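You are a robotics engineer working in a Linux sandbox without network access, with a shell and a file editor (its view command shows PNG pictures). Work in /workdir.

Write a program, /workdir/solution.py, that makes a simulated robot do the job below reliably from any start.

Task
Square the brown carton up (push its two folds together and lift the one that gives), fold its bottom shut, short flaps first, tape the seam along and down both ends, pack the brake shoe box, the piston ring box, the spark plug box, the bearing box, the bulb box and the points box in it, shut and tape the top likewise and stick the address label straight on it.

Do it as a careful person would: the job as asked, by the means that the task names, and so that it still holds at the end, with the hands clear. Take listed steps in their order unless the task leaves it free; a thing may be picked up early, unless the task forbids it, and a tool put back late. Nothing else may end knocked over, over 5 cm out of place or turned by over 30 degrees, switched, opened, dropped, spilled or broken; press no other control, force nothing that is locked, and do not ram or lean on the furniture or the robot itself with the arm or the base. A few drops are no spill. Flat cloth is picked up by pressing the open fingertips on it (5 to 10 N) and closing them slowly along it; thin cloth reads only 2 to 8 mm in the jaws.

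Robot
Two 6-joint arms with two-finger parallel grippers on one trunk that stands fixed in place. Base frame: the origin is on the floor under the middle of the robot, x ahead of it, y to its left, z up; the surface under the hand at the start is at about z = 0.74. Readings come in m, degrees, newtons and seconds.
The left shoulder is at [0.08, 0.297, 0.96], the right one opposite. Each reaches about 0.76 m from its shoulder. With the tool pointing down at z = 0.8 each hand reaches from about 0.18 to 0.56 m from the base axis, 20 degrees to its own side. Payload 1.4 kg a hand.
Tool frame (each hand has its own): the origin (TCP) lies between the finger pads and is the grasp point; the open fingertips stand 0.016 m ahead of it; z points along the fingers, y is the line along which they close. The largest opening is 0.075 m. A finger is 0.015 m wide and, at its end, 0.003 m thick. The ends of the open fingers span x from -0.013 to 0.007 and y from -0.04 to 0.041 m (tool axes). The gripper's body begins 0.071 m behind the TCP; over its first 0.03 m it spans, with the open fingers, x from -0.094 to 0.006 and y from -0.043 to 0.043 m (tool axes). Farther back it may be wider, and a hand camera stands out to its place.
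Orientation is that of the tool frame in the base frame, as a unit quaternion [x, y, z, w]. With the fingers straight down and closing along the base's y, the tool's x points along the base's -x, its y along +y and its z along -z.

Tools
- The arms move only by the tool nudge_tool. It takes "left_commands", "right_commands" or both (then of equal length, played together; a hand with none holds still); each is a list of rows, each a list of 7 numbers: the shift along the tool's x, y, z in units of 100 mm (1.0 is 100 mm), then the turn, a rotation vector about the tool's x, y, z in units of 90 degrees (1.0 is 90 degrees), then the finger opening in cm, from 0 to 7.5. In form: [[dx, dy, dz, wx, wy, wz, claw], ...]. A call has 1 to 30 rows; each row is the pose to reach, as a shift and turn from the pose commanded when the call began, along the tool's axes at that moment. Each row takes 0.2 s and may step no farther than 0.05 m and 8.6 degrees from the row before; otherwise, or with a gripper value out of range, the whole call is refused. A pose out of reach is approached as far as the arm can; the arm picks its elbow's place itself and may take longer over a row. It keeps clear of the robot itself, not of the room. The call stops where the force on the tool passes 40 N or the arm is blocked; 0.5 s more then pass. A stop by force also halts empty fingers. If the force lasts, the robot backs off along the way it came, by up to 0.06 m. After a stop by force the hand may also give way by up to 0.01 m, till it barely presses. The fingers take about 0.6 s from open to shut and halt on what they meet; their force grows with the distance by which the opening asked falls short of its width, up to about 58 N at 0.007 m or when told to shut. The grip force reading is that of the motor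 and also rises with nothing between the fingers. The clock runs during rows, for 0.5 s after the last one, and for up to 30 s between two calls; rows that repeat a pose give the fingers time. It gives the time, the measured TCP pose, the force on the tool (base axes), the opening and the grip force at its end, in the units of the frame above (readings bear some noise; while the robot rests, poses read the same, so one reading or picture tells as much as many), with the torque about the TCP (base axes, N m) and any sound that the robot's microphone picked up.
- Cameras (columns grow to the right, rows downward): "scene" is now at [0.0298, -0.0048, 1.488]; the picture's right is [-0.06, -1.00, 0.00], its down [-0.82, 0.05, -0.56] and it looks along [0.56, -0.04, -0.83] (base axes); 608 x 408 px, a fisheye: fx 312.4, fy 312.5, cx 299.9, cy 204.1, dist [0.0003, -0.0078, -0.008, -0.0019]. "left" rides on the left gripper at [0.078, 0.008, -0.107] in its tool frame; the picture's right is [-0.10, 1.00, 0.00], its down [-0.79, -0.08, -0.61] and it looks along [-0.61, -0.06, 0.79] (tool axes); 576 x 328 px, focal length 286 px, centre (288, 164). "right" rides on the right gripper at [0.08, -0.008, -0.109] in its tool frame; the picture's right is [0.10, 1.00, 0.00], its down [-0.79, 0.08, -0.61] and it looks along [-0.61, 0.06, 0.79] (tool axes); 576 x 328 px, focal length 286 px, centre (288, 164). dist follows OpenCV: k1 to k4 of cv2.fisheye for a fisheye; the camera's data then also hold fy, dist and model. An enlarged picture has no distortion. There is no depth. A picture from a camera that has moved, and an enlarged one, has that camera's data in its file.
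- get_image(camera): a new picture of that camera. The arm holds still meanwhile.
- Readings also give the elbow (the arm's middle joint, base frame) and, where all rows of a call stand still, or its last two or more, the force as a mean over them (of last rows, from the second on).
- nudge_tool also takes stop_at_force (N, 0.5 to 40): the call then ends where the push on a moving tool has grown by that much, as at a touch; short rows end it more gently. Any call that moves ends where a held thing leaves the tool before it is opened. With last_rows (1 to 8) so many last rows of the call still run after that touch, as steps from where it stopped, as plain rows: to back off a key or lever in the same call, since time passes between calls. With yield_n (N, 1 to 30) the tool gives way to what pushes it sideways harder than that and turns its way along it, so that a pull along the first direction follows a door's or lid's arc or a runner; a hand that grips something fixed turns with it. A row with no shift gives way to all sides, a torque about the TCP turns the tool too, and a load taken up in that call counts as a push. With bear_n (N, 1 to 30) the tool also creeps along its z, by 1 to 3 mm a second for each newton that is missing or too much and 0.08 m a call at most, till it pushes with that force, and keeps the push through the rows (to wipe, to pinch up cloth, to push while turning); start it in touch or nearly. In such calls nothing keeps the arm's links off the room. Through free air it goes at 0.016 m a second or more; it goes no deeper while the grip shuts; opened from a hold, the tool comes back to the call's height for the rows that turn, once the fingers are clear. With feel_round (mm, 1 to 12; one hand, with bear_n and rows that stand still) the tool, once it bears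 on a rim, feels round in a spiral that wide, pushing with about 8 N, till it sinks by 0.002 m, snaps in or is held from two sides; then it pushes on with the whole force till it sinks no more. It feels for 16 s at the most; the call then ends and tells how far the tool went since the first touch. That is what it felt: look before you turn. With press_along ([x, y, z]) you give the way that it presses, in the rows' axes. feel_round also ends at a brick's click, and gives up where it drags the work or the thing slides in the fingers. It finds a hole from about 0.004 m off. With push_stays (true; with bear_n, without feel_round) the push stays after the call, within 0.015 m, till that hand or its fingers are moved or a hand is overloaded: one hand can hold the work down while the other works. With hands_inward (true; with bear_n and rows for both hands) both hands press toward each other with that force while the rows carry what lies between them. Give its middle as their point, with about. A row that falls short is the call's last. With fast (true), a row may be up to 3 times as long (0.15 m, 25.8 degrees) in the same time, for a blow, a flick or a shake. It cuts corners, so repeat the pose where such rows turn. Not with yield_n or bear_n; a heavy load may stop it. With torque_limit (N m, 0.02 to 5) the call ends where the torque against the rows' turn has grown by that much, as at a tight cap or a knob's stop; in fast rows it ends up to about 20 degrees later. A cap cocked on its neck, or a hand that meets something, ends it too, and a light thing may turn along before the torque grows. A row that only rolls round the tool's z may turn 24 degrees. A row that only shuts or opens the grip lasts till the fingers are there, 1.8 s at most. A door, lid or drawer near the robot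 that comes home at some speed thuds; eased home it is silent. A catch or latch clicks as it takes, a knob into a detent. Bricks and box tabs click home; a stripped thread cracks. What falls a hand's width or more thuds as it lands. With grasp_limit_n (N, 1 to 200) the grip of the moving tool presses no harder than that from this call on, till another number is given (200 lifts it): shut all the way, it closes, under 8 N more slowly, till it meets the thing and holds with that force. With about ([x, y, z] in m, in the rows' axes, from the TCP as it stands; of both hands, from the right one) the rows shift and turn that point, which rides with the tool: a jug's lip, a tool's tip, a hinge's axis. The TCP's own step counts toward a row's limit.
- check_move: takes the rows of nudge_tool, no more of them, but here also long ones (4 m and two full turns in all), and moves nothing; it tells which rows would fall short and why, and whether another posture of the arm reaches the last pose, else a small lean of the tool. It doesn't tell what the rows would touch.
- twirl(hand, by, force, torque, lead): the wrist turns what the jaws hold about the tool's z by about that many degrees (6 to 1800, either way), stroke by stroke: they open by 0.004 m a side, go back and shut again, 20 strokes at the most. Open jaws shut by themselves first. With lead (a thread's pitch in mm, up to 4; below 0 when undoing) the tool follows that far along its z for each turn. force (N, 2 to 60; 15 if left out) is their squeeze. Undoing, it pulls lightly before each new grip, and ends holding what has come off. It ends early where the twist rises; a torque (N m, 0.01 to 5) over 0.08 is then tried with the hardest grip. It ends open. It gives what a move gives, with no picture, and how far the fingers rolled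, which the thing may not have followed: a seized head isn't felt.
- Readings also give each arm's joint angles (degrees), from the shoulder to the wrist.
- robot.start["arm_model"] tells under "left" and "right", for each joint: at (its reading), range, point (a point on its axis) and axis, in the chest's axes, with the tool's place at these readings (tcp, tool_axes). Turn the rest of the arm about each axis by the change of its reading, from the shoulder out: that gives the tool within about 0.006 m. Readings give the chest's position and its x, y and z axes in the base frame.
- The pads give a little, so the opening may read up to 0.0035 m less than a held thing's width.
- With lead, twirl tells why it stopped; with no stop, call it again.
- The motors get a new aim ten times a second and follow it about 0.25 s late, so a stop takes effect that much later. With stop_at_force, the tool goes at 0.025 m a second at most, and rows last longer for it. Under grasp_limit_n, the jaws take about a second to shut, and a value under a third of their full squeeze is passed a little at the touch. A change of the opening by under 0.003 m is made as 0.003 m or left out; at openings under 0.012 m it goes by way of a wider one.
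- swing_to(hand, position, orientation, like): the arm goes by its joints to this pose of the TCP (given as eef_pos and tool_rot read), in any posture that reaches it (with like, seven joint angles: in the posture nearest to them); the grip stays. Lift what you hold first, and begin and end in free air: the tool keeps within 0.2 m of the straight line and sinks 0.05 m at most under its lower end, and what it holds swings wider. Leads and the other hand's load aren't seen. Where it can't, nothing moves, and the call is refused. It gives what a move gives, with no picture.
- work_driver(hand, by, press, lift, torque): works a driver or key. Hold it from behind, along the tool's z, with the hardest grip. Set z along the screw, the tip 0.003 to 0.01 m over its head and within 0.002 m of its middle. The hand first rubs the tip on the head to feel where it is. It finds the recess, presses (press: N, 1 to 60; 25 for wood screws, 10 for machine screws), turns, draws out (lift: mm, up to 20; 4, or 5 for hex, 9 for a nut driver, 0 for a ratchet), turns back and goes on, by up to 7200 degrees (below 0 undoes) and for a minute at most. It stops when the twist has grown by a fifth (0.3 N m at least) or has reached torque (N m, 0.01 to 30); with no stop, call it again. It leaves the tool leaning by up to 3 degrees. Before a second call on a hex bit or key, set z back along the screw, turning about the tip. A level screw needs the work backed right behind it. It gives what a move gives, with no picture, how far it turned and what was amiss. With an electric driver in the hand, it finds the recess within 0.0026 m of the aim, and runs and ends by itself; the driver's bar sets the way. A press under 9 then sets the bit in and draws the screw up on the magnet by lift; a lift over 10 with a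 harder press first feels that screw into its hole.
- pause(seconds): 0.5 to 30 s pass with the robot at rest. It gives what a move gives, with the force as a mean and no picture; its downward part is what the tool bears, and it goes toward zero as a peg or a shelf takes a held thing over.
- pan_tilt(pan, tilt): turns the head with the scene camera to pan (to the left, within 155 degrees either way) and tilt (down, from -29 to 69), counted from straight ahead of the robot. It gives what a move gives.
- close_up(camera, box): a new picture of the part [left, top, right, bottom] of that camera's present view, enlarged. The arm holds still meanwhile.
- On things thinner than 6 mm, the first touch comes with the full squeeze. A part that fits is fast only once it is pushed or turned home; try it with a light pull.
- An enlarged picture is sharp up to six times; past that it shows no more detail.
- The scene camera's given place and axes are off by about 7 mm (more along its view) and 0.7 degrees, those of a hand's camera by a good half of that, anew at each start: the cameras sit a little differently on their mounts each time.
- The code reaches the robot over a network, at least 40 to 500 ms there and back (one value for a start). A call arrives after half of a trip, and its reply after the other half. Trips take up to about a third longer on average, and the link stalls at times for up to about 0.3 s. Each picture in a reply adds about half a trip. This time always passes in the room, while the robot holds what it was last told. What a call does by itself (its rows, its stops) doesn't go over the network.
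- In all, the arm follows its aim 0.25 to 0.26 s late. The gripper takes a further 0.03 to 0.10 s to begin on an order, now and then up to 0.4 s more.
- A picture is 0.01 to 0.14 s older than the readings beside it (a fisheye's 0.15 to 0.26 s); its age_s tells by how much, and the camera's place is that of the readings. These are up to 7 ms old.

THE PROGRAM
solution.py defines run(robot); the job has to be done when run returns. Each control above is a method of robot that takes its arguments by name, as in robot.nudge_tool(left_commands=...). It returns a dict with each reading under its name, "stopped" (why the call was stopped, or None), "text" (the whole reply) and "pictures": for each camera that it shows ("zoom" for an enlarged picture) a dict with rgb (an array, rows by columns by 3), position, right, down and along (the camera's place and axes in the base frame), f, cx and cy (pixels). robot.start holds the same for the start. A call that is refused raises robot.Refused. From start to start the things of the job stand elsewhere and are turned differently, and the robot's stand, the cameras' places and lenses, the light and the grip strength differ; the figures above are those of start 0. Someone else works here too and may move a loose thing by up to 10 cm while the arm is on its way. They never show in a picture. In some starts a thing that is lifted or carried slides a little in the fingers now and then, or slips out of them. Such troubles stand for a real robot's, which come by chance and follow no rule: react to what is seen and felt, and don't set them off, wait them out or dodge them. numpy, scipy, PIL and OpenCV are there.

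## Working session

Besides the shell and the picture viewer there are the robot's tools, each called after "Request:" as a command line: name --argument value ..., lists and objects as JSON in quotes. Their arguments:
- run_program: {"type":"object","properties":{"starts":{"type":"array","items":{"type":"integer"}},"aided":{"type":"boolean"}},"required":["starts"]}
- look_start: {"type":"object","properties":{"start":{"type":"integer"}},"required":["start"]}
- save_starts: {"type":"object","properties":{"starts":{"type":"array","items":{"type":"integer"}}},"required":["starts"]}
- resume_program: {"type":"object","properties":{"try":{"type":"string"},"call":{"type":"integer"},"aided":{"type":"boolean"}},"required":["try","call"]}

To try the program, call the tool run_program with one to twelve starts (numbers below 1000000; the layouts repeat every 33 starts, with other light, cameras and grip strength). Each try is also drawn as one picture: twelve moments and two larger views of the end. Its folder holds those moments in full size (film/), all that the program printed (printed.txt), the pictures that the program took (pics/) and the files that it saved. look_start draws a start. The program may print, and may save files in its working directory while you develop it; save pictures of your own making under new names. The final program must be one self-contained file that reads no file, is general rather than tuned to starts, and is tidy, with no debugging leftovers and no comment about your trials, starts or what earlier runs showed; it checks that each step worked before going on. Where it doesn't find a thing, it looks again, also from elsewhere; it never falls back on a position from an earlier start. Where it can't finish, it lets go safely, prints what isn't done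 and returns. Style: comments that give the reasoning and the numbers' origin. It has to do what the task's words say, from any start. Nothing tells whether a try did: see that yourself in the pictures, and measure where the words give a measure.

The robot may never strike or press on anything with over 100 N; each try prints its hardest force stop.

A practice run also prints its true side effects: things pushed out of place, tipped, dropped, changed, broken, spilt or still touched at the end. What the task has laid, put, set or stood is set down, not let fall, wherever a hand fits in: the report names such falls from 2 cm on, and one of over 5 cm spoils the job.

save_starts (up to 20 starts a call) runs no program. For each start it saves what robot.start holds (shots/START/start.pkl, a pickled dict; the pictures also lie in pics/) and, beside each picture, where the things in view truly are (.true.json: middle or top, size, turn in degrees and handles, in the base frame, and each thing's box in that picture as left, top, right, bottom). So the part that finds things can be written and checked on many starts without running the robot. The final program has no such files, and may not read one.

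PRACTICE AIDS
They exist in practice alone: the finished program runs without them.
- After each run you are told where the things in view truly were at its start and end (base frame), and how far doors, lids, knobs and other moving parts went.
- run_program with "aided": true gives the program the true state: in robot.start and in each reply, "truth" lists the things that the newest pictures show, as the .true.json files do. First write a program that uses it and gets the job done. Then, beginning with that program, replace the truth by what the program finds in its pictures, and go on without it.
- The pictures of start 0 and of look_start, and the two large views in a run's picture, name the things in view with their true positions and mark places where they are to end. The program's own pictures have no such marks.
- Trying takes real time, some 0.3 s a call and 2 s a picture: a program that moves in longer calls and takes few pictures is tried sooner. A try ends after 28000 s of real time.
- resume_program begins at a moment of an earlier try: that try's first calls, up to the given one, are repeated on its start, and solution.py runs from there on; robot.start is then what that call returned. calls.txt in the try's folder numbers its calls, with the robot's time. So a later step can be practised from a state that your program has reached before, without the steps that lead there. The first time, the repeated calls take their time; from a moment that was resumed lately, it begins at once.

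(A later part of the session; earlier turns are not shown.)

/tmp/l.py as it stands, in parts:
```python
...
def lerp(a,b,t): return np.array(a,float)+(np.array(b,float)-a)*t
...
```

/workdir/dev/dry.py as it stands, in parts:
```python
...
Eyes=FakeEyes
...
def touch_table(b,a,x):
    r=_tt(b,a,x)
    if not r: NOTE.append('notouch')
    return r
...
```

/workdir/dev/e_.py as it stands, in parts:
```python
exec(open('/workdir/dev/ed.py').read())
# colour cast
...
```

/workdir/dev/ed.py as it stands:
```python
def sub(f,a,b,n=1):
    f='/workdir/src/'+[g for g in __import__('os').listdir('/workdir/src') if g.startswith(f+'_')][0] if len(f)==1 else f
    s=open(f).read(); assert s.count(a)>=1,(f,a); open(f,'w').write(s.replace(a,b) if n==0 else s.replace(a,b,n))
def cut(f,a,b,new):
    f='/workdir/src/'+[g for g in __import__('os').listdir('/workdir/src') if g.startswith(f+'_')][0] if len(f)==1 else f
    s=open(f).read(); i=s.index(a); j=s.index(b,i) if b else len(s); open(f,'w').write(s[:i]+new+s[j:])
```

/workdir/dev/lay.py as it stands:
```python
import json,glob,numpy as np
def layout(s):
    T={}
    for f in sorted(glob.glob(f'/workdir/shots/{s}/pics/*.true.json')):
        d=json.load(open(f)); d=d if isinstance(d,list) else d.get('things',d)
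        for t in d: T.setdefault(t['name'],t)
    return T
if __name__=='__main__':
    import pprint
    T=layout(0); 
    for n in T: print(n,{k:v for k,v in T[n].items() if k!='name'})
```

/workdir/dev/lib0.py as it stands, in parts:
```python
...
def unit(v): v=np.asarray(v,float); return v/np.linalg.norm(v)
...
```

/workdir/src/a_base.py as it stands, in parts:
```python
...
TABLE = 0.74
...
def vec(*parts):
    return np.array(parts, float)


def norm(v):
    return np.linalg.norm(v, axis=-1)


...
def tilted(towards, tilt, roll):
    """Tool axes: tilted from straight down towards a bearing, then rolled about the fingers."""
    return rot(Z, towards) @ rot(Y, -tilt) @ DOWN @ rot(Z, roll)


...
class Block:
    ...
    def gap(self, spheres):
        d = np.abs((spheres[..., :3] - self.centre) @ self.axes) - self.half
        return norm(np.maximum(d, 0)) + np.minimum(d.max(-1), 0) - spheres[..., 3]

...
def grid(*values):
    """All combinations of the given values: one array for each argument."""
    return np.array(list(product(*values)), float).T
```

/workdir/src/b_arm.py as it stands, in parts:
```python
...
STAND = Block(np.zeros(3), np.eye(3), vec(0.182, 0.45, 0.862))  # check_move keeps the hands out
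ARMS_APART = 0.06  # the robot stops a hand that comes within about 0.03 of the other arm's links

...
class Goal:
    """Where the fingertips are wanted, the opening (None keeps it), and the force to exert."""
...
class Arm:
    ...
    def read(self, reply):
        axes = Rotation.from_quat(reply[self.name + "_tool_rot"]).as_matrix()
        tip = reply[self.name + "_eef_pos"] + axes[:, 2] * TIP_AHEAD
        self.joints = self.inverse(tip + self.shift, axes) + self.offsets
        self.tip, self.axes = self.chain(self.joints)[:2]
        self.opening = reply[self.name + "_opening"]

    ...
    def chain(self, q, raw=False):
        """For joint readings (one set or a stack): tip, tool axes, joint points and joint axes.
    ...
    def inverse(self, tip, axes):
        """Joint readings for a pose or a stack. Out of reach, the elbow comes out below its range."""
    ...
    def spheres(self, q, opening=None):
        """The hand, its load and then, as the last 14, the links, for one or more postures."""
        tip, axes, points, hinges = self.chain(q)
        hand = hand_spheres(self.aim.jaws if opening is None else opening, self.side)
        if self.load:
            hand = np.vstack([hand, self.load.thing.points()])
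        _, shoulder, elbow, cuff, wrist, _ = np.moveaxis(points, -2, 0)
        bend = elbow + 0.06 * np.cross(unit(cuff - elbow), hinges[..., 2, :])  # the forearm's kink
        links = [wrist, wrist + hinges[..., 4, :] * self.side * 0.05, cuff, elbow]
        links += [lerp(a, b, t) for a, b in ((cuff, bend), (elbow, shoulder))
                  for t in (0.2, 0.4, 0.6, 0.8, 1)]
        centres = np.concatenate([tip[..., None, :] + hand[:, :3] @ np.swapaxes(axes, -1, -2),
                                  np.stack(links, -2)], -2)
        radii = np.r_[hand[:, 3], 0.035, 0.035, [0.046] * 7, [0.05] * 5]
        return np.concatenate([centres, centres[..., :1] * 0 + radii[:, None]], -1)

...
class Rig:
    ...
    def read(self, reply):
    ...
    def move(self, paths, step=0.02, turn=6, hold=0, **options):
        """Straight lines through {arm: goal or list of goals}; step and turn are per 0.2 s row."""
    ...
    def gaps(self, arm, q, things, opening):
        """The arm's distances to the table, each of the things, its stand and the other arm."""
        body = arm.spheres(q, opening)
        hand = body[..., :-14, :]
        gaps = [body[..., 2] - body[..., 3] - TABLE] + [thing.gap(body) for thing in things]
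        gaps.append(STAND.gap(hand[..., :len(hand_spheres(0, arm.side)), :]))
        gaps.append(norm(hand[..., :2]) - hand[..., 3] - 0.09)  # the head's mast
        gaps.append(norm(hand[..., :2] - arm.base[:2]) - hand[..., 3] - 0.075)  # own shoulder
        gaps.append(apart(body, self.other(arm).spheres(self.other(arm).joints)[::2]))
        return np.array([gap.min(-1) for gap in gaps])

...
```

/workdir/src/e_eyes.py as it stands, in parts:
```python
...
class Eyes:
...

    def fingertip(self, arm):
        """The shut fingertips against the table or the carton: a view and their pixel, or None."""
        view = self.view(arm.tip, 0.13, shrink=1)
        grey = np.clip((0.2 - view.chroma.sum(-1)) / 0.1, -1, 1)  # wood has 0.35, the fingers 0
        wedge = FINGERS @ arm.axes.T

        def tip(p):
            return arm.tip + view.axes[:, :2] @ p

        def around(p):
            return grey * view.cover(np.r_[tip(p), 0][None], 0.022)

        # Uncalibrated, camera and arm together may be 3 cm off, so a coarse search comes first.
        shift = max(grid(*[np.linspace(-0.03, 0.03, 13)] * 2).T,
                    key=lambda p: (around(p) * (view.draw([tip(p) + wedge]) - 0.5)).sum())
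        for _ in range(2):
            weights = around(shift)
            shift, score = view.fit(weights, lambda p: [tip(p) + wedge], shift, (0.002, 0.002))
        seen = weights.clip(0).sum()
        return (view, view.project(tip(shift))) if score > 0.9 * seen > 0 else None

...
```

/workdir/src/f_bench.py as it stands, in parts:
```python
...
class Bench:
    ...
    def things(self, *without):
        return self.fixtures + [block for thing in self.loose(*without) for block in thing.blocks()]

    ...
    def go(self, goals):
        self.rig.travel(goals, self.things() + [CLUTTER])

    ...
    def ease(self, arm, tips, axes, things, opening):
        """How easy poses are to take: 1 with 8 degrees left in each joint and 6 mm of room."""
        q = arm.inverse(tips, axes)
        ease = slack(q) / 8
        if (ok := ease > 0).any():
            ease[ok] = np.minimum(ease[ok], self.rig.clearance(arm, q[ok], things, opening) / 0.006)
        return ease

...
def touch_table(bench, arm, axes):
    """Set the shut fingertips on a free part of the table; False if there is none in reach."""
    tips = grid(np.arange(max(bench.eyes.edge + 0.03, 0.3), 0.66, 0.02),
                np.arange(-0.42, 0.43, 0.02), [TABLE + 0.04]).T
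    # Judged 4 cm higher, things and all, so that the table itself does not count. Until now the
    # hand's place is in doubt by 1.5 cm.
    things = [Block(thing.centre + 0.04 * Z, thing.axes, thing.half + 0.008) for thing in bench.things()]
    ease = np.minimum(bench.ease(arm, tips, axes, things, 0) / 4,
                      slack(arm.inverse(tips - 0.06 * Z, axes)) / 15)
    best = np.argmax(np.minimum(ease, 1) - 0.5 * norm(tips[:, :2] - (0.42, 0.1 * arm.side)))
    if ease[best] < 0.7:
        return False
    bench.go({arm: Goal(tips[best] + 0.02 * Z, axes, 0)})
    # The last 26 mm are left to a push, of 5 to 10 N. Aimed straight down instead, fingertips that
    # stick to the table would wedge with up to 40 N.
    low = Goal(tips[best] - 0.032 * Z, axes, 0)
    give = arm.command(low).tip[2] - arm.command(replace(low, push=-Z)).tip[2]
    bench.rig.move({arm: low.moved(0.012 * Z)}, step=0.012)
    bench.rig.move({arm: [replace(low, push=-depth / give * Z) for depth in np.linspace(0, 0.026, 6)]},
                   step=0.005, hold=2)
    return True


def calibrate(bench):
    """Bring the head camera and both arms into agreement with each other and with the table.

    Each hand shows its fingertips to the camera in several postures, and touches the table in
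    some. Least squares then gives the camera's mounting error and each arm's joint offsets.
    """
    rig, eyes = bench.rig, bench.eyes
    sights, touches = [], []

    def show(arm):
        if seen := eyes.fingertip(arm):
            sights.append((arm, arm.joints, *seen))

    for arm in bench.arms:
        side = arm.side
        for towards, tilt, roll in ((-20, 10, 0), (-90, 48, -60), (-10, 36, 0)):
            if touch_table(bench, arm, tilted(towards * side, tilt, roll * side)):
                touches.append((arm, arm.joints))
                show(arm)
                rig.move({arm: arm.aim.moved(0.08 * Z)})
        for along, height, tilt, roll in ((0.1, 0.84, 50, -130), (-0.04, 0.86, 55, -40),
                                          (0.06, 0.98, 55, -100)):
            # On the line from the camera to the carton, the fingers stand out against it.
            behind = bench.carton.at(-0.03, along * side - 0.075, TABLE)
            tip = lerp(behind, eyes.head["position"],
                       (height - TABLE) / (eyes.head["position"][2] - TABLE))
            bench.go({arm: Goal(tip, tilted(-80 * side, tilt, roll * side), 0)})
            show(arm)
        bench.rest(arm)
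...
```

View /workdir/v/m.png

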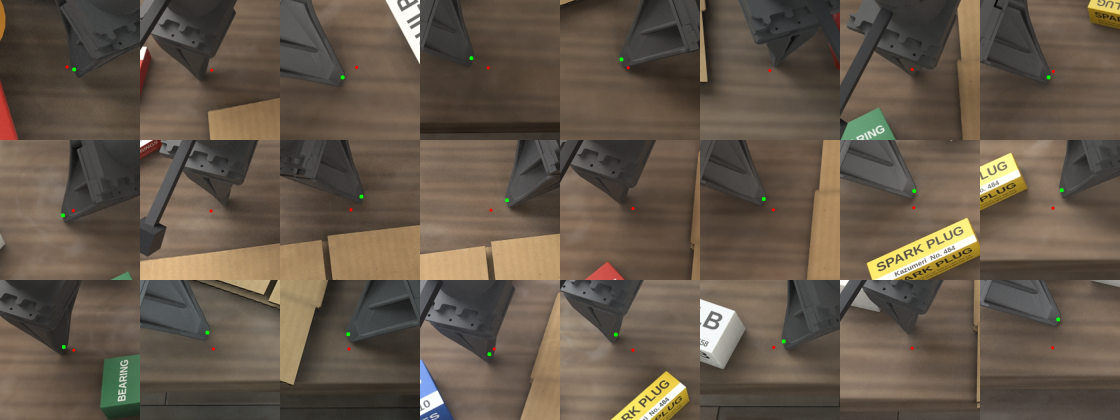

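```bash
cd /workdir/dev; cat > s_.py <<'EOF'
exec(open('/workdir/dev/ed.py').read())
sub('e','''    def fingertip(self, arm):
        """The shut fingertips against the table or the carton: a view and their pixel, or None."""
''','''    def exposure(self, arm, q):
        """How far the line of sight to the fingertips passes from the rest of the arm."""
        tip, body = arm.chain(q)[0][..., None, :], arm.spheres(q, 0)[..., FINGER_SPHERES:, :]
        sight = unit(self.head["position"] - tip)
        return (norm(np.cross(body[..., :3] - tip, sight)) - body[..., 3]).min(-1)

    def fingertip(self, arm):
        """The shut fingertips against the table or the carton: a view and their pixel, or None."""
        if self.exposure(arm, arm.joints) < 0.032:  # the body's corner would be taken for them
            return None
''')
sub('b','''ARMS_APART = 0.06''','''FINGER_SPHERES, LINK_SPHERES = 42, 14  # of an arm's spheres, the first so many and the last
ARMS_APART = 0.06''')
sub('b','''"""The hand, its load and then, as the last 14, the links, for one or more postures."""''','''"""The hand, its load and the links, for one or more postures."""''')
sub('b','body[..., :-14, :]','body[..., :-LINK_SPHERES, :]')
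sub('f','''def calibrate(bench):''','''def hold_out(bench, arm, near):
    """Hold the shut fingers nearly upright near a place, in plain sight against the bare table or
    the carton; False if that can't be done."""
    camera = bench.eyes.head["position"]
    x, y, tilt, roll = grid(*[np.arange(-0.09, 0.1, 0.03)] * 2, (0, 12, 24), range(-90, 91, 20))
    tips = near + np.c_[x, y, 0 * x]
    axes = tilted(-110 * arm.side, tilt, roll - 110 * arm.side)
    behind = np.c_[lerp(camera, tips, (camera[2] - TABLE) / (camera[2] - near[2])), 0 * x + 0.05]
    bare = np.min([thing.gap(behind) for thing in bench.things(bench.carton)], 0) > 0
    good = (bare & (behind[:, 0] > bench.eyes.edge + 0.05)
            & (bench.eyes.exposure(arm, arm.inverse(tips, axes)) > 0.04)
            & (bench.ease(arm, tips, axes, bench.things(), 0) > 2.5))
    if good.any():
        best = np.argmax(good - np.hypot(x, y) - 0.003 * tilt - 0.0002 * abs(roll))
        bench.go({arm: Goal(tips[best], axes[best], 0)})
    return good.any()


def calibrate(bench):''')
sub('f','''        for along, height, tilt, roll in ((0.1, 0.84''','''        for aside in (0.3, 0.06):
            if hold_out(bench, arm, vec(0.39, aside * side, 0.86)):
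                show(arm)
        for along, height, tilt, roll in ((0.1, 0.84''')
EOF
python s_.py; grep -n ":-14" ../src/*.py; grep -n "fingertip\|class\|def \|environ" dry.py | cut -c1-170; sed -n 83,120p wrap.py | cut -c1-240
```

```text
5:def quat(R): return Rotation.from_matrix(R).as_quat()
6:class Robot:
7:    class Refused(Exception): pass
8:    def __init__(s):
10:    def reply(s):
14:    def pause(s,seconds): s.t+=seconds; return s.reply()
15:    def nudge_tool(s,left_commands=None,right_commands=None,**k):
25:class FakeEyes:
26:    def __init__(s,rig): s.head={'position':vec(.03,0,1.488)}; s.edge,s.wall=EDGE,WALLY; s.card=lying((EDGE+.6,WALLY+.55),0,vec(.1,.2,.17))
27:    def seek(s,what,f,*a): robot.pics+=1; return f(*a)
28:    def balance(s): return True
29:    def room(s): return True
30:    def carton(s,g,o=()): return g[0] if bench.carton else TUBE
31:    def gun(s,near): return bench.items.get(GUN,GUN0)
32:    def held_gun(s,a,h): return h
33:    def short_flaps_down(s,c): return np.ones(2,bool)
34:    def label(s,near,h,size=0):
40:    def boxes(s,names,c): return {n:BX[n] for n in names}
41:    def box(s,n,g,c): robot.pics+=1; return g
42:    def clutter(s,k): return [lying((EDGE+.22,WALLY+1.08+.1),0,vec(.18,.1,.025))]
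43:    def fingertip(s,arm):
45:        class V:
46:            def remount(s,m): pass
47:            def project(s,t): return vec(0,0)
48:            def scale(s,t): return 1
52:def lift(b,arm,load,f): LASTN[0]=load.name; W[arm.name]=load.width-.002; _lift(b,arm,load,f)
53:def let_go(b,arm,o): W.pop(arm.name,0); _lg(b,arm,o)
54:def put_down(b,arm,t): NOTE.append('>%.2f,%.2f'%tuple(t.centre[:2])); _pd(b,arm,t)
56:def calibrate(b):
57:    if not os.environ.get('C'): return
60:def take_box(b,arm,name,g): NOTE.append('%s:%s(%d,%d%s)'%(arm.name[0],name[:3],g.tilt,g.inset*1e3,',l%d,s%d'%(g.lean,g.skew) if g.lean or g.skew else '')); _tb(b,arm,n
61:def turn_box(b,name):
64:def touch_table(b,a,x):
68:def solve(s,tip,axes):
74:def roll(s,along,above,lean=0,forward=0,down=0,**k):
80:def hook(C):
92:quiet=os.environ.get('Q'); last=int(os.environ.get('N',99))
102:        if os.environ.get('B') and k>1:
def world(arm, g): return Gun(arm.tip + arm.axes @ g.origin, arm.axes @ g.axes)
def a_held(s, r, arm, h):
    t = D.fresh.get('red tape gun'); w = world(arm, r or h)
    c = D.bench.carton; e = ''
    if t:
        o = vec(*t['centre']); v = (vec(*t['handles'][0]) - o) @ c.axes; lean = np.degrees(np.arctan2(v[1], v[2]) - np.arctan2(0.016, 0.094))
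        true = o + c.axes @ vec(-v[0] * 1.5, 0.05 * cos(lean) - 0.1415 * sin(lean), -0.05 * sin(lean) - 0.1415 * cos(lean))
        e = '%s %.0f %.0f' % (((w.at(Gun.ROLLER) - true) @ c.axes * 1e3).round(), lean, np.degrees(v[0] / 0.095))
    note('held gun', bool(r), ((w.at(Gun.ROLLER) - world(arm, h).at(Gun.ROLLER)) @ c.axes * 1e3).round(), e)
    overlay(D.views[-1][2], [w.band()], 'held')
watch(Eyes, 'carton', a_carton); watch(Eyes, 'box', a_box); watch(Eyes, 'gun', a_gun); watch(Eyes, 'label', a_label); watch(Eyes, 'held_gun', a_held)
watch(Eyes, 'fingertip', lambda s, r, arm: note('tip', arm.name, arm.tip, r and ((r[1] - r[0].project(arm.tip)) / r[0].scale(arm.tip) * 1e3).round(1)))
_move = Rig.move
def move(s, paths, *a, **k):
    first = next(iter(paths.values()))
    if D.trace and isinstance(first, list):
        for i in range(len(first)): move(s, {arm: p[i] for arm, p in paths.items()}, *a, **{**k, 'hold': k.get('hold', 0) * (i == len(first) - 1)})
        return
    try: _move(s, paths, *a, **k)
    finally:
        note('    ', *['%s %s e%s r%.0f%s o%.1f' % (arm.name[0], arm.contact(), ((arm.contact() - arm.contact(arm.aim)) * 1e3).round().astype(int), norm(turn_between(arm.axes, arm.aim.axes)), ' F%.0f' % norm(arm.aim.push) if arm.aim.push.an
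        if D.trace:
            f = D.last; s.read(s.robot.get_image(camera='scene')); note('          ', true_roller(s), true_carton(), 'f', *[f.get(a.name + '_wrist_force') for a in paths], *['%s=%s' % (n[13:15], v['centre']) for n, v in sorted(D.fresh.items
Rig.move = move
_print = print
def print(*a, **k):
    if 'file' not in k: note('PRINT', *a)
    _print(*a, **k)
def traced(name):
    f = globals()[name]
    def g(*a, **k):
        D.mid0 = None; note('>', name, *[x for x in a[1:] if isinstance(x, (str, bool))]); D.trace, was = name in TRACE, D.trace
        try: return f(*a, **k)
        finally: D.trace = was
    globals()[name] = g
for _n in 'calibrate shift_box carry_box turn_box take_box pack_box drag_flat fold_short_flaps lift_fold lay_label slide_stroke start_fold tumble tip_up break_long_flaps press_long_flaps take_gun move_gun lay_tape take_label'.split(): trace
if TRIES:
    _att=Bench.attempt
```

```bash
cd /workdir/dev; python - <<'EOF'
s=open('dry.py').read()
s=s.replace("    def fingertip(s,arm):","    exposure=Eyes.exposure\n    def fingertip(s,arm):\n        NOTE.append('%.0f'%(s.exposure(arm,arm.joints)*1e3))")
s=s.replace("def touch_table(b,a,x):","_ho=hold_out\ndef hold_out(b,a,n):\n    r=_ho(b,a,n); NOTE.append('H%.2f,%.2f,%.0f'%(*a.tip[:2],np.degrees(np.arccos(min(1,-a.axes[2,2])))) if r else 'H-'); return r\ndef touch_table(b,a,x):")
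open('dry.py','w').write(s)
EOF
C=1 N=1 Q=1 python dry.py 0 3 4 5 8 15 17 19 2>&1 | grep -v "==" | cut -c26-250
```

```text
Still running in the background as job /tmp/bash_jobs.1000/5c03f30b8eac (pid 9148).
```

```bash
kill -- -$(cat /tmp/bash_jobs.1000/5c03f30b8eac/pid); cd /workdir/dev; sed -n '96,200p' dry.py | cut -c1-220
```

```text
STANDS=json.load(open('stands.json'))
quiet=os.environ.get('Q'); last=int(os.environ.get('N',99))
for st in map(int,sys.argv[1:]):
    T=layout(st); EDGE,WALLY=STANDS[str(st)]; t=T.get('brown carton')
    if t: TUBE=Tube(vec(*t['centre'][:2],0),t['yaw']+90,0)
    else: TUBE=Tube(vec(EDGE+.18,WALLY+.56,0),0,0)
    t=T.get('red tape gun',dict(centre=[EDGE+.212,WALLY+.225],yaw=5)); GUN0=Gun(vec(*t['centre'][:2],Gun.HEIGHT),rot(Z,t['yaw']))
    t=T.get('address label',dict(centre=[EDGE+.29,WALLY+.1,.815],yaw=-90)); LABEL0=Block(vec(*t['centre']),rot(Z,t['yaw']+90),LABEL_HALF)
    BX={n:lying(T[n]['centre'],T[n]['yaw'],BOXES[n][1]/2) for n in BOXES}
    robot=Robot(); robot.hook=hook; bench=Bench(robot); W.clear(); print('== start',st,EDGE,WALLY)
    for k,(what,step) in enumerate(STEPS[:last]):
        if os.environ.get('B') and k>1:
            if k!=9: continue
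            bench.carton=packing_place(bench)
        M={}; NOTE=[]; t0=time.time()
        try: step(bench)
        except Trouble as e: print('  ',what,'TROUBLE',e,NOTE); break
        if step in(make_room,pack): M={k:v for k,v in M.items() if k=='lean' or v<-.001}
        if step is not make_room: M={k:v for k,v in M.items() if not (step in(tape,return_gun) and k=='rgun' and v>-.006)}
        if not quiet or M or NOTE: print('  ',what,'t=%d calls=%d pics=%d cpu %.0f'%(robot.t,robot.calls,robot.pics,time.time()-t0) if not quiet else '',{k:(v if k=='lean' else float(v)) for k,v in M.items()},*NOTE)
```

```bash
cd /workdir/dev; cat > s_.py <<'EOF'
import faulthandler,sys,os; faulthandler.dump_traceback_later(40,exit=True)
os.environ.update(C='1',N='1'); sys.argv=['x','0','3']; exec(open('dry.py').read())
EOF
timeout 100 python -u s_.py 2>&1 | cut -c1-200 | head -20
```

```text
== start 0 0.243 -0.533
Timeout (0:00:40)!
Thread 0x00007ff53dcc8780 (most recent call first):
  File "SRC", line 253 in chain
  File "<string>", line 74 in solve
  File "SRC", line 288 in command
  File "SRC", line 397 in move
  File "SRC", line 1385 in touch_table
  File "<string>", line 70 in touch_table
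  File "SRC", line 1424 in calibrate
  File "<string>", line 60 in calibrate
  File "SRC", line 1465 in get_ready
  File "<string>", line 111 in <module>
  File "/workdir/dev/s_.py", line 2 in <module>
```

```bash
cd /workdir/dev; grep -c STIFFNESS dry.py; cat > s_.py <<'EOF'
exec(open('/workdir/dev/ed.py').read())
cut('f','''    bench.rig.move({arm: [replace(low, push=-depth''','''    return True


def hold_out''','''    bench.rig.move({arm: [replace(low, push=-force * Z) for force in
                          np.linspace(0, 0.026 / max(give, 0.0025), 6)]}, step=0.005, hold=2)
''')
EOF
python s_.py; C=1 N=1 Q=1 timeout 300 python dry.py 0 3 4 5 8 15 17 19 2>&1 | grep -v "==" | cut -c26-250
```

```text
1
  {} 27 47 14 H0.39,0.30,0 43 H0.39,0.06,12 42 65 37 53 7 44 16 H0.36,-0.36,0 40 H0.39,-0.06,12 42 66 36 54
  {} 24 58 8 H0.36,0.30,0 41 H0.39,0.06,12 42 47 31 43 21 24 14 H0.39,-0.24,12 51 H0.39,-0.06,12 42 73 51 65
  {} 8 64 17 H0.39,0.30,0 43 H0.39,0.06,12 42 69 48 64 7 notouch 19 H0.39,-0.30,0 43 H0.39,-0.06,12 42 55 38 57
  {} 20 54 7 H0.45,0.27,0 40 H0.39,0.06,12 42 49 34 52 6 18 -13 H0.39,-0.39,0 42 H0.39,-0.06,12 42 71 53 65
  {} 6 67 24 H0.33,0.33,12 46 H0.39,0.06,12 42 66 44 58 7 notouch 22 H0.33,-0.30,12 46 H0.39,-0.06,12 42 65 44 57
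  {} 1 23 14 H0.39,0.24,12 51 H0.39,0.06,12 42 70 50 62 17 42 17 H0.39,-0.30,0 43 H0.39,-0.03,12 43 52 38 53
  {} 12 notouch 11 H0.42,0.36,0 45 H0.39,0.06,12 42 68 46 63 14 notouch 10 H0.39,-0.30,0 43 H0.39,-0.06,12 42 59 40 59
  {} 13 notouch 17 H0.36,0.33,0 41 H0.39,0.06,12 42 64 42 54 21 notouch 14 H0.36,-0.36,0 40 H0.39,-0.06,12 42 67 43 59
```

```bash
cd /workdir; sed -i 's/arm.joints) < 0.032:/arm.joints) < 0.03:/' src/e_eyes.py; for r in 37 47; do awk '/===== 2/{f=1} /===== 3/{f=0} f' runs/112_start$r/log.txt | grep -E "> |carton |PRINT|stopped" | sed -E 's/ +/ /g; s/^ ?([0-9]+) [0-9.]+ /\1 /; s/carton Tube //; s/T\[[^]]*\] //; s/0\.([0-9]{3})/.\1/g' | cut -c1-60 | awk '/>/{printf "\n"} {printf "%s; ", $0}' | cut -c1-170; echo; done
```

```text
89 ===== 2 squaring the carton real 112; 90 [.527 0.15 1. 5. ] y0 t0 ; 
90 > drag_flat; 95 [.527 .152 1. 4. ] y0 t0 ; 99 [ .482 .196 -4.25 5. ] y-5 t0 ; 
99 > lift_fold; 105 [ .482 .197 -4.5 5. ] y-5 t0 ; 
106 > start_fold; 123 [ .487 .186 -5.25 5. ] y-6 t0 ; 
123 > drag_flat; 127 [ .486 .184 -5.25 4.5 ] y-6 t0 ; 131 [.474 .193 1.5 5. ] y1 t0 ; 
131 > lift_fold; 137 [.474 .193 1.5 4. ] y1 t0 ; 
138 > start_fold; 149 [.473 .184 1. 5. ] y0 t0 ; 
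149 > lift_fold; 153 [.472 .185 1. 5. ] y0 t0 ; 
154 > start_fold; 167 [ .478 .178 -0.5 5. ] y-1 t0 ; 
167 > drag_flat; 171 [ .478 .177 -0.5 4. ] y-1 t0 ; 175 [.472 .198 1. 5. ] y0 t0 ; 
175 > lift_fold; 181 [.473 .198 1. 5. ] y0 t0 ; 
182 > start_fold; 191 [ 0.49 .157 -3.5 11.5 ] y-5 t0 ; 
191 > drag_flat; 197 [ 0.49 .162 -3.25 10.5 ] y-5 t0 ; 201 [ .475 .198 -2.25 6. ] y-3 t0 ; 
201 > lift_fold; 206 [ .475 .201 -2.25 6. ] y-3 t0 ; 
207 > start_fold; 218 [ .491 .158 -7.25 10. ] y-8 t0 ; 218 PRINT the carton is not square; trying again; 222 ===== 2 squaring the carton real 317; 223 [ .491 .157 -7.25 1
223 > drag_flat; 227 [ .491 .161 -7.25 10.5 ] y-8 t0 ; 231 [ .477 .196 -2.75 6. ] y-3 t0 ; 
231 > lift_fold; 235 [ .477 .198 -2.75 5. ] y-3 t0 ; 
236 > start_fold; 245 [ .483 .156 -7.25 10. ] y-8 t0 ; 
245 > drag_flat; 249 [ .483 .157 -7.5 10. ] y-8 t0 ; 253 [.473 .197 0. 5.5 ] y-1 t0 ; 
253 > lift_fold; 259 [.473 .198 0. 5. ] y-1 t0 ; 
260 > start_fold; 275 [ .467 .176 6. 56. ] y3 t0 ; 
275 > lift_fold; 278 [ .467 .178 5. 54. ] y3 t0 rw=56; 281 ! stopped in row 9 (left hand): the force on the tool pa; 281 PRINT stopped in row 9 (left hand): the force on 
290 > lift_fold; 296 [ .471 .196 3.75 55.5 ] y1 t0 rw=57; 303 [ .472 .117 8.75 89. ] y7 t0 rw=91; 

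165 ===== 2 squaring the carton real 228; 166 [ .383 .078 12. 4.5 ] y13 t0 ; 
166 > drag_flat; 170 [ .383 .078 12. 4. ] y13 t0 ; 174 [.431 .176 1. 4. ] y2 t0 ; 
174 > lift_fold; 178 [.431 .177 1. 3.5 ] y2 t0 ; 
179 > start_fold; 188 [.432 .173 0. 3.5 ] y1 t0 ; 
188 > lift_fold; 192 [.434 .173 0. 2.5 ] y1 t0 ; 
193 > start_fold; 204 [ .437 .166 -0.75 4. ] y0 t0 ; 
204 > drag_flat; 207 [ .437 .166 -0.75 3. ] y0 t0 ; 211 [.437 .179 0.5 4. ] y1 t0 ; 
211 > lift_fold; 215 [.436 .178 0.25 4. ] y1 t0 ; 
216 > start_fold; 225 [ .461 .157 -6.5 9.5 ] y-6 t0 rw=37; 
225 > drag_flat; 228 [ .461 .157 -6.5 8.5 ] y-6 t0 rw=9; 232 [ 0.44 .187 -6. 4.5 ] y-5 t0 rw=3; 
232 > lift_fold; 237 [ 0.44 .187 -6. 4.5 ] y-5 t0 rw=3; 
238 > start_fold; 255 [ .443 .196 -5.5 11. ] y-5 t0 rw=9; 
255 > drag_flat; 259 [ .442 .196 -5.5 10.5 ] y-5 t0 rw=9; 263 [ .436 .185 -1.25 4.5 ] y0 t0 ; 
263 > lift_fold; 269 [ .436 .185 -1.75 2.5 ] y0 t0 ; 
270 > start_fold; 279 [ .458 0.16 -7.25 9.5 ] y-7 t0 rw=41; 279 PRINT the carton is not square; trying again; 283 ===== 2 squaring the carton real 414; 284 [ .458 0.16 -7
284 > drag_flat; 288 [ .458 .159 -7.75 10. ] y-7 t0 rw=9; 292 [.434 .183 1.25 3.5 ] y2 t0 ; 
292 > lift_fold; 298 [.433 .182 0.75 4.5 ] y2 t0 ; 
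299 > start_fold; 310 [ .427 0.11 4.25 88.5 ] y4 t0 rw=90; 
```

```bash
cd /workdir; cat > dev/m <<'EOF'
#!/bin/sh
# m RUN FROM TO: very compact log
/workdir/dev/l "$@" | grep -v TRUE | sed -E 's/ +/ /g; s/^ ?([0-9]+) [0-9.]+ /\1 /; s/0\.([0-9]{2,3})/.\1/g; s/ o7[45]\.[0-9]//g; s/ r[0-2] / /g' | cut -c1-${C:-130}
EOF
chmod +x dev/m; dev/m 112_start47 179 186; dev/m 112_start47 216 223;  dev/m 112_start37 106 121; dev/m 112_start37 278 282
```

```text
179 l [.428 .299 .744] e[-1 0 7] r [.438 -.057 .765] e[3 2 4] 
179 > start_fold
180 l [.428 0.3 .744] e[-1 -6 7] r [.439 -.057 .751] e[3 3 13] 
181 l [.429 .298 .744] e[0 2 7] r [.432 -.055 .753] e[-4 0 -8] 
182 l [.429 .293 .744] e[0 8 7] F3 r [.433 -.039 .761] e[-2 5 -1] F3 
183 l [.428 .285 .745] e[-1 -1 8] F13 r [.436 -.04 .761] e[0 6 0] F13 
184 l [.429 .283 .745] e[-1 -3 8] F10 r [.433 -.033 .833] e[-2 -19 -15] r4 F10 
185 l [.43 .285 .744] e[0 -3 7] F3 r [.435 -.047 .764] e[-1 1 3] F3 
186 l [.424 .284 .783] e[-6 -1 -11] r [.43 -.046 0.8] e[-5 1 -13] 
216 l [.438 .302 .744] e[2 0 7] r [.442 -.057 .762] e[3 1 1] 
216 > start_fold
217 l [.438 .304 .744] e[2 -4 7] r [.442 -.056 .75] e[3 1 13] 
218 l [.439 .301 .744] e[3 3 7] r [.436 -.054 .752] e[-3 -1 -7] 
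219 l [.439 .297 .744] e[3 9 7] F3 r [.439 -.035 .76] e[0 6 1] F3 
220 l [.438 .293 .745] e[2 5 8] F15 r [.439 -.031 .761] e[1 12 2] F15 
221 l [.438 .288 .745] e[2 0 8] F10 r [.436 -.015 .834] e[-3 -4 -12] F10 
222 l [.468 .258 .746] e[34 46 9] r9 F2 r [.418 -.031 .84] e[-14 -92 -31] r20 F7 
223 l [.467 .263 .783] e[-1 5 -13] r3 r [.414 -.041 .878] e[-4 -11 -12] r4 
106 l [.491 .319 .741] e[0 0 4] r [.464 -.038 .761] e[0 1 0] 
106 > start_fold
107 l [.491 .321 .742] e[0 -4 5] r [.465 -.038 .752] e[0 1 15] 
108 l [.491 .318 .741] e[1 3 4] r [.462 -.037 .756] e[-3 -2 -7] 
109 l [.492 .31 .741] e[2 6 4] F3 r [.464 -.021 .761] e[-1 3 -2] F3 
110 l [.492 .313 .741] e[1 -2 4] r [.458 -.03 .754] e[-7 6 -9] 
111 l [.492 .309 .742] e[2 5 5] F3 r [.462 -.021 .76] e[-4 3 -3] F3 
112 l [.493 .313 .741] e[2 -2 4] r [.458 -.029 .754] e[-7 6 -8] 
113 l [.493 .308 .742] e[3 3 5] F3 r [.46 -.022 .759] e[-6 2 -4] F3 
114 l [.493 .312 .741] e[2 -3 4] r [.456 -.032 .755] e[-9 4 -8] 
115 l [.493 .308 .742] e[3 3 5] F3 r [.461 -.023 .765] e[-4 2 2] F3 
116 l [.493 .312 .741] e[2 -3 4] r [.457 -.032 .757] e[-8 3 -6] 
117 l [.492 .307 .742] e[2 3 5] F3 r [.461 -.023 .764] e[-5 1 1] F3 
118 l [.491 .304 .742] e[1 -1 5] F13 r [.462 -.019 .765] e[-3 6 2] F13 
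119 l [.491 .303 .742] e[0 -2 5] F10 r [.462 -.01 .845] e[-6 -16 -5] r3 F10 
120 l [.491 .305 .741] e[0 -3 4] F3 r [.461 -.026 .763] e[-4 1 0] F3 
121 l [.488 .304 .779] e[-3 -1 -12] r [.456 -.029 .797] e[-5 -3 -15] 
278 carton Tube [.467 .178 5. 54.] T[.471 .179 .742] y3 t0
279 l [.454 0.3 .741] e[0 1 4] r [.482 .014 .861] e[-2 0 2] 
280 l [.471 .272 .741] e[7 61 4] r9 F1 r [.482 .049 .884] e[6 -13 13] r3 F7 
281 ! stopped in row 9 (left hand): the force on the tool passed its limit at 40 N 
281 l [.474 .253 .743] e[0 0 0] r [.481 .094 .886] e[0 0 0] 
281 PRINT stopped in row 9 (left hand): the force on the tool passed its limit at 40 N 
282 l [.474 .257 .743] e[0 5 0] r [.481 .094 .887] e[0 0 0] 
```

```bash
cd /workdir; wc -l src/*.py; sed -n 1,150p src/h_carton.py
```

```text
   133 src/a_base.py
   400 src/b_arm.py
   137 src/c_view.py
   178 src/d_things.py
   308 src/e_eyes.py
   312 src/f_bench.py
   316 src/g_boxes.py
   481 src/h_carton.py
   252 src/i_tape.py
   108 src/j_label.py
    32 src/k_run.py
  2657 total
# ----------------------------------------------------------------------------------------- carton

def between(start, end, t):
    """A carton part of the way to the place of another."""
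    return replace(start, centre=lerp(start.centre, end.centre, t),
                   yaw=start.yaw + t * (end.yaw - start.yaw))


def both(bench, goal, stages):
    """Paths for both arms, from goal(side, *stage) for each stage; side is 1 for the left."""
    return {arm: [goal(arm.side, *stage) for stage in stages] for arm in bench.arms}


def drag_flat(bench, target):
    """Slide the flat carton under the fingertips of both hands."""
    start = bench.carton

    def goal(side, t, above, force=0):
        tube = between(start, target, t)
        return Goal(tube.at(0, 0.115 * side - 0.075, TABLE + 0.009 + above),
                    tube.axes @ rot(Y, -12) @ rot(X, -20 * side) @ DOWN, 0, -force * Z)

    bench.approach({arm: goal(arm.side, 0, 0.05) for arm in bench.arms})
    bench.rig.move(both(bench, goal, [(0, 0), (0, 0, 3.5), (0.5, 0, 3.5), (1, 0, 3.5)]), step=0.01)
    for arm in bench.arms:
        arm.correct([X, Y], gain=1)  # the hands lag under the table's friction
    bench.rig.move(both(bench, goal, [(1, 0, 3.5)] * 3 + [(1, 0), (1, 0.06)]), step=0.015)
    bench.rest()
    bench.see_carton(between(start, target, 1), start)


def fold_hands(tube, angle, inward=0, down=0, gap=0.0, depth=None):
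    """Both hands on the folds of a carton that has risen so far, pushing so.

    The left fingertips stand on the table at the left fold, until the wall above them leans out.
    The open right hand hooks the right fold: the outer pad lies against it, and the inner finger
    on the top wall. Or else the outer finger reaches only to a depth below the top.
    """
    away = np.interp(angle, (110, 135), (0, 1))
    foot = Goal(tube.at(0, LONG + gap + 0.1 * away, TABLE - 0.003 + 0.055 * away),
                tube.axes @ rot(Z, 20 * away) @ rot(X, -np.interp(angle, (45, 100), (42, 58))) @ DOWN,
                0, -inward * tube.axes[:, 1])
    lean = np.interp(angle, (40, 90), (15, 25))
    axes = tube.axes @ rot(Y, -np.interp(angle, (40, 120), (0, 18))) @ rot(X, lean) @ DOWN
    depth = WIDE * sin(lean) if depth is None else depth
    under = depth * min(sin(lean) / cos(lean), cos(angle) / sin(angle))
    outer = tube.at(0, under - gap - LONG - FOLD * cos(angle),
                    TABLE + 2 * CARD + FOLD * sin(angle) - depth)
    return foot, Goal(outer + WIDE / 2 * axes[:, 1], axes, WIDE, tube.axes @ vec(0, inward, -down))


def push_folds(bench, stages, shift=0, **options):
    """Take the hands through stages of fold_hands, shifting the carton on the way."""
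    tube = bench.carton
    tubes = [replace(tube, centre=tube.centre + t * shift) for t in np.linspace(0, 1, len(stages))]
    paths = zip(*(fold_hands(tube, *stage) for tube, stage in zip(tubes, stages)))
    bench.rig.move(dict(zip(bench.arms, map(list, paths))), **options)
    bench.carton = tubes[-1]


def start_fold(bench, height, force):
    """Open the flat carton to 38 degrees; False if it does not give. It is a straight strut that
    gives only to a push on the upper layer of the right fold, 9 to 12.5 mm above the table."""
    right = bench.right

    def span():
        return norm(bench.left.tip - (right.tip - WIDE / 2 * right.axes[:, 1]))

    push_folds(bench, [(2, 0, 0, 0.018, 0.025)], step=0.005, hold=2)  # feel for the table
    depth = 0.025 - (right.tip[2] - right.aim.tip[2]) - height
    for _ in range(6):  # the hand's height changes as it moves in, so it is trimmed there
        push_folds(bench, [(2, 0, 0, 0.008, depth)], step=0.008, hold=1)
        push_folds(bench, [(2, 3, 0, -0.003, depth)], step=0.005, hold=2)
        if right.correct([Z]) < 0.0012:
            break
    if span() < 2 * LONG + FOLD - 0.02:  # the finger has slid over the fold
        return False
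    push_folds(bench, [(2, force, 0, -0.002, depth)], hold=2)
    flat = span()
    # The push keeps to the line between the folds, which rises 0.4 times as steeply as the wall.
    stages = [(angle, push, push * 0.4 * sin(angle - 2), -0.002, depth)
              for angle, push in ((12, force), (25, force - 1), (38, 10))]
    push_folds(bench, stages, step=0.006, hold=1)
    if 0.005 < flat - span() < 0.04:  # about 15 mm if it has opened, none if it has only tipped
        return True
    push_folds(bench, stages[1::-1] + [(2, 3, 0, 0, depth)], step=0.01)
    return False


def lift_fold(bench, height, force):
    """Push the two folds together and lift the right one, on until the carton leans over as far
    as its creases go. They spring back by about 45 degrees; the longer they are held, the less."""
    rig, right, tube = bench.rig, bench.right, bench.carton
    flat = tube.rise < 8

    def pushing(*angles):
        """Never aimed above the left fold, or the light carton would tip up."""
        marks = (10, 38, 55, 90, 110, 135)
        return [(angle, np.interp(angle, marks, (9, 9, 7, 3, 1.5, 0)),
                 np.interp(angle, marks, (2, 3.5, 4.5, 6, 6.5, 7))) for angle in angles]

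    outside = (2, 0, 0, 0.012, 0.002) if flat else (tube.rise, 0, 0, 0.012)
    bench.approach({arm: goal.moved(0.05 * Z)
                    for arm, goal in zip(bench.arms, fold_hands(tube, *outside))})
    push_folds(bench, [outside], step=0.012)
    if gives := not flat or start_fold(bench, height, force):
        right.trim = np.zeros(3)
        # Risen, it needs less room; so it is moved to where the right arm can follow it.
        place = np.minimum(squaring_place(bench).centre, bench.spot + vec(1, 0.07, 0))
        push_folds(bench, pushing(*np.linspace(45 if flat else tube.rise, 110, 9)),
                   place - tube.centre, step=0.008, hold=1)
        gives = norm(right.tip - right.aim.tip) < 0.07
    if gives:
        for arm in bench.arms:  # only past upright does the push from above go the right way
            arm.correct([tube.axes[:, 1]], gain=1)
        push_folds(bench, pushing(110, 110, 110, 118, 126, 135), step=0.008)
        rig.pause(5 if tube.rise < 70 else 15)
        stages = ((135, 0), (120, 0.005), (100, 0.015), (75, 0.025), (75, 0.06))
        rig.move({right: [fold_hands(bench.carton, angle, gap=gap)[1].moved(gap * Z)
                          for angle, gap in stages]}, step=0.012)
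        # Its foot slides out to the right while it leans over.
        bench.carton = replace(tube, centre=bench.carton.centre - 0.07 * Y, rise=88)
    else:
        rig.move({arm: Goal(arm.tip + 0.05 * Z, arm.aim.axes) for arm in bench.arms}, step=0.012)
    bench.rest()
    bench.see_carton(bench.carton, tube)


def square(bench):
    bench.see_carton()
    for height, force in ((0.0105, 13), (0.012, 15), (0.009, 15), (0.011, 18), (0.013, 18)):
        for _ in range(3):
            if bench.carton.rise < 14 and shifted(bench.carton, squaring_place(bench), 0.015, 6):
                drag_flat(bench, squaring_place(bench))
        if bench.carton.rise < 84:
            lift_fold(bench, height, force)
    if bench.carton.rise < 84:
        raise Trouble("the carton is not square")


def pinches(bench, arm, start, end, wall, aside):
    """How easily, and with what tool axes, a hand can push on a wall all along the way."""
    towards, tilt, roll = grid(range(-60, 61, 15), range(35, 80, 10), range(-180, 180, 20))
    ease = np.full(len(tilt), np.inf)
    for t in (0, 0.5, 1):
        carton = between(start, end, t)
        point, normal = on_wall(carton, wall, aside)
        # The hand turns by half as much as the carton.
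        axes = tilted(bearing(-normal) + towards + (0.5 - t) * (end.yaw - start.yaw) / 2, tilt, roll)
        things = bench.things(bench.carton) + carton.blocks()
```

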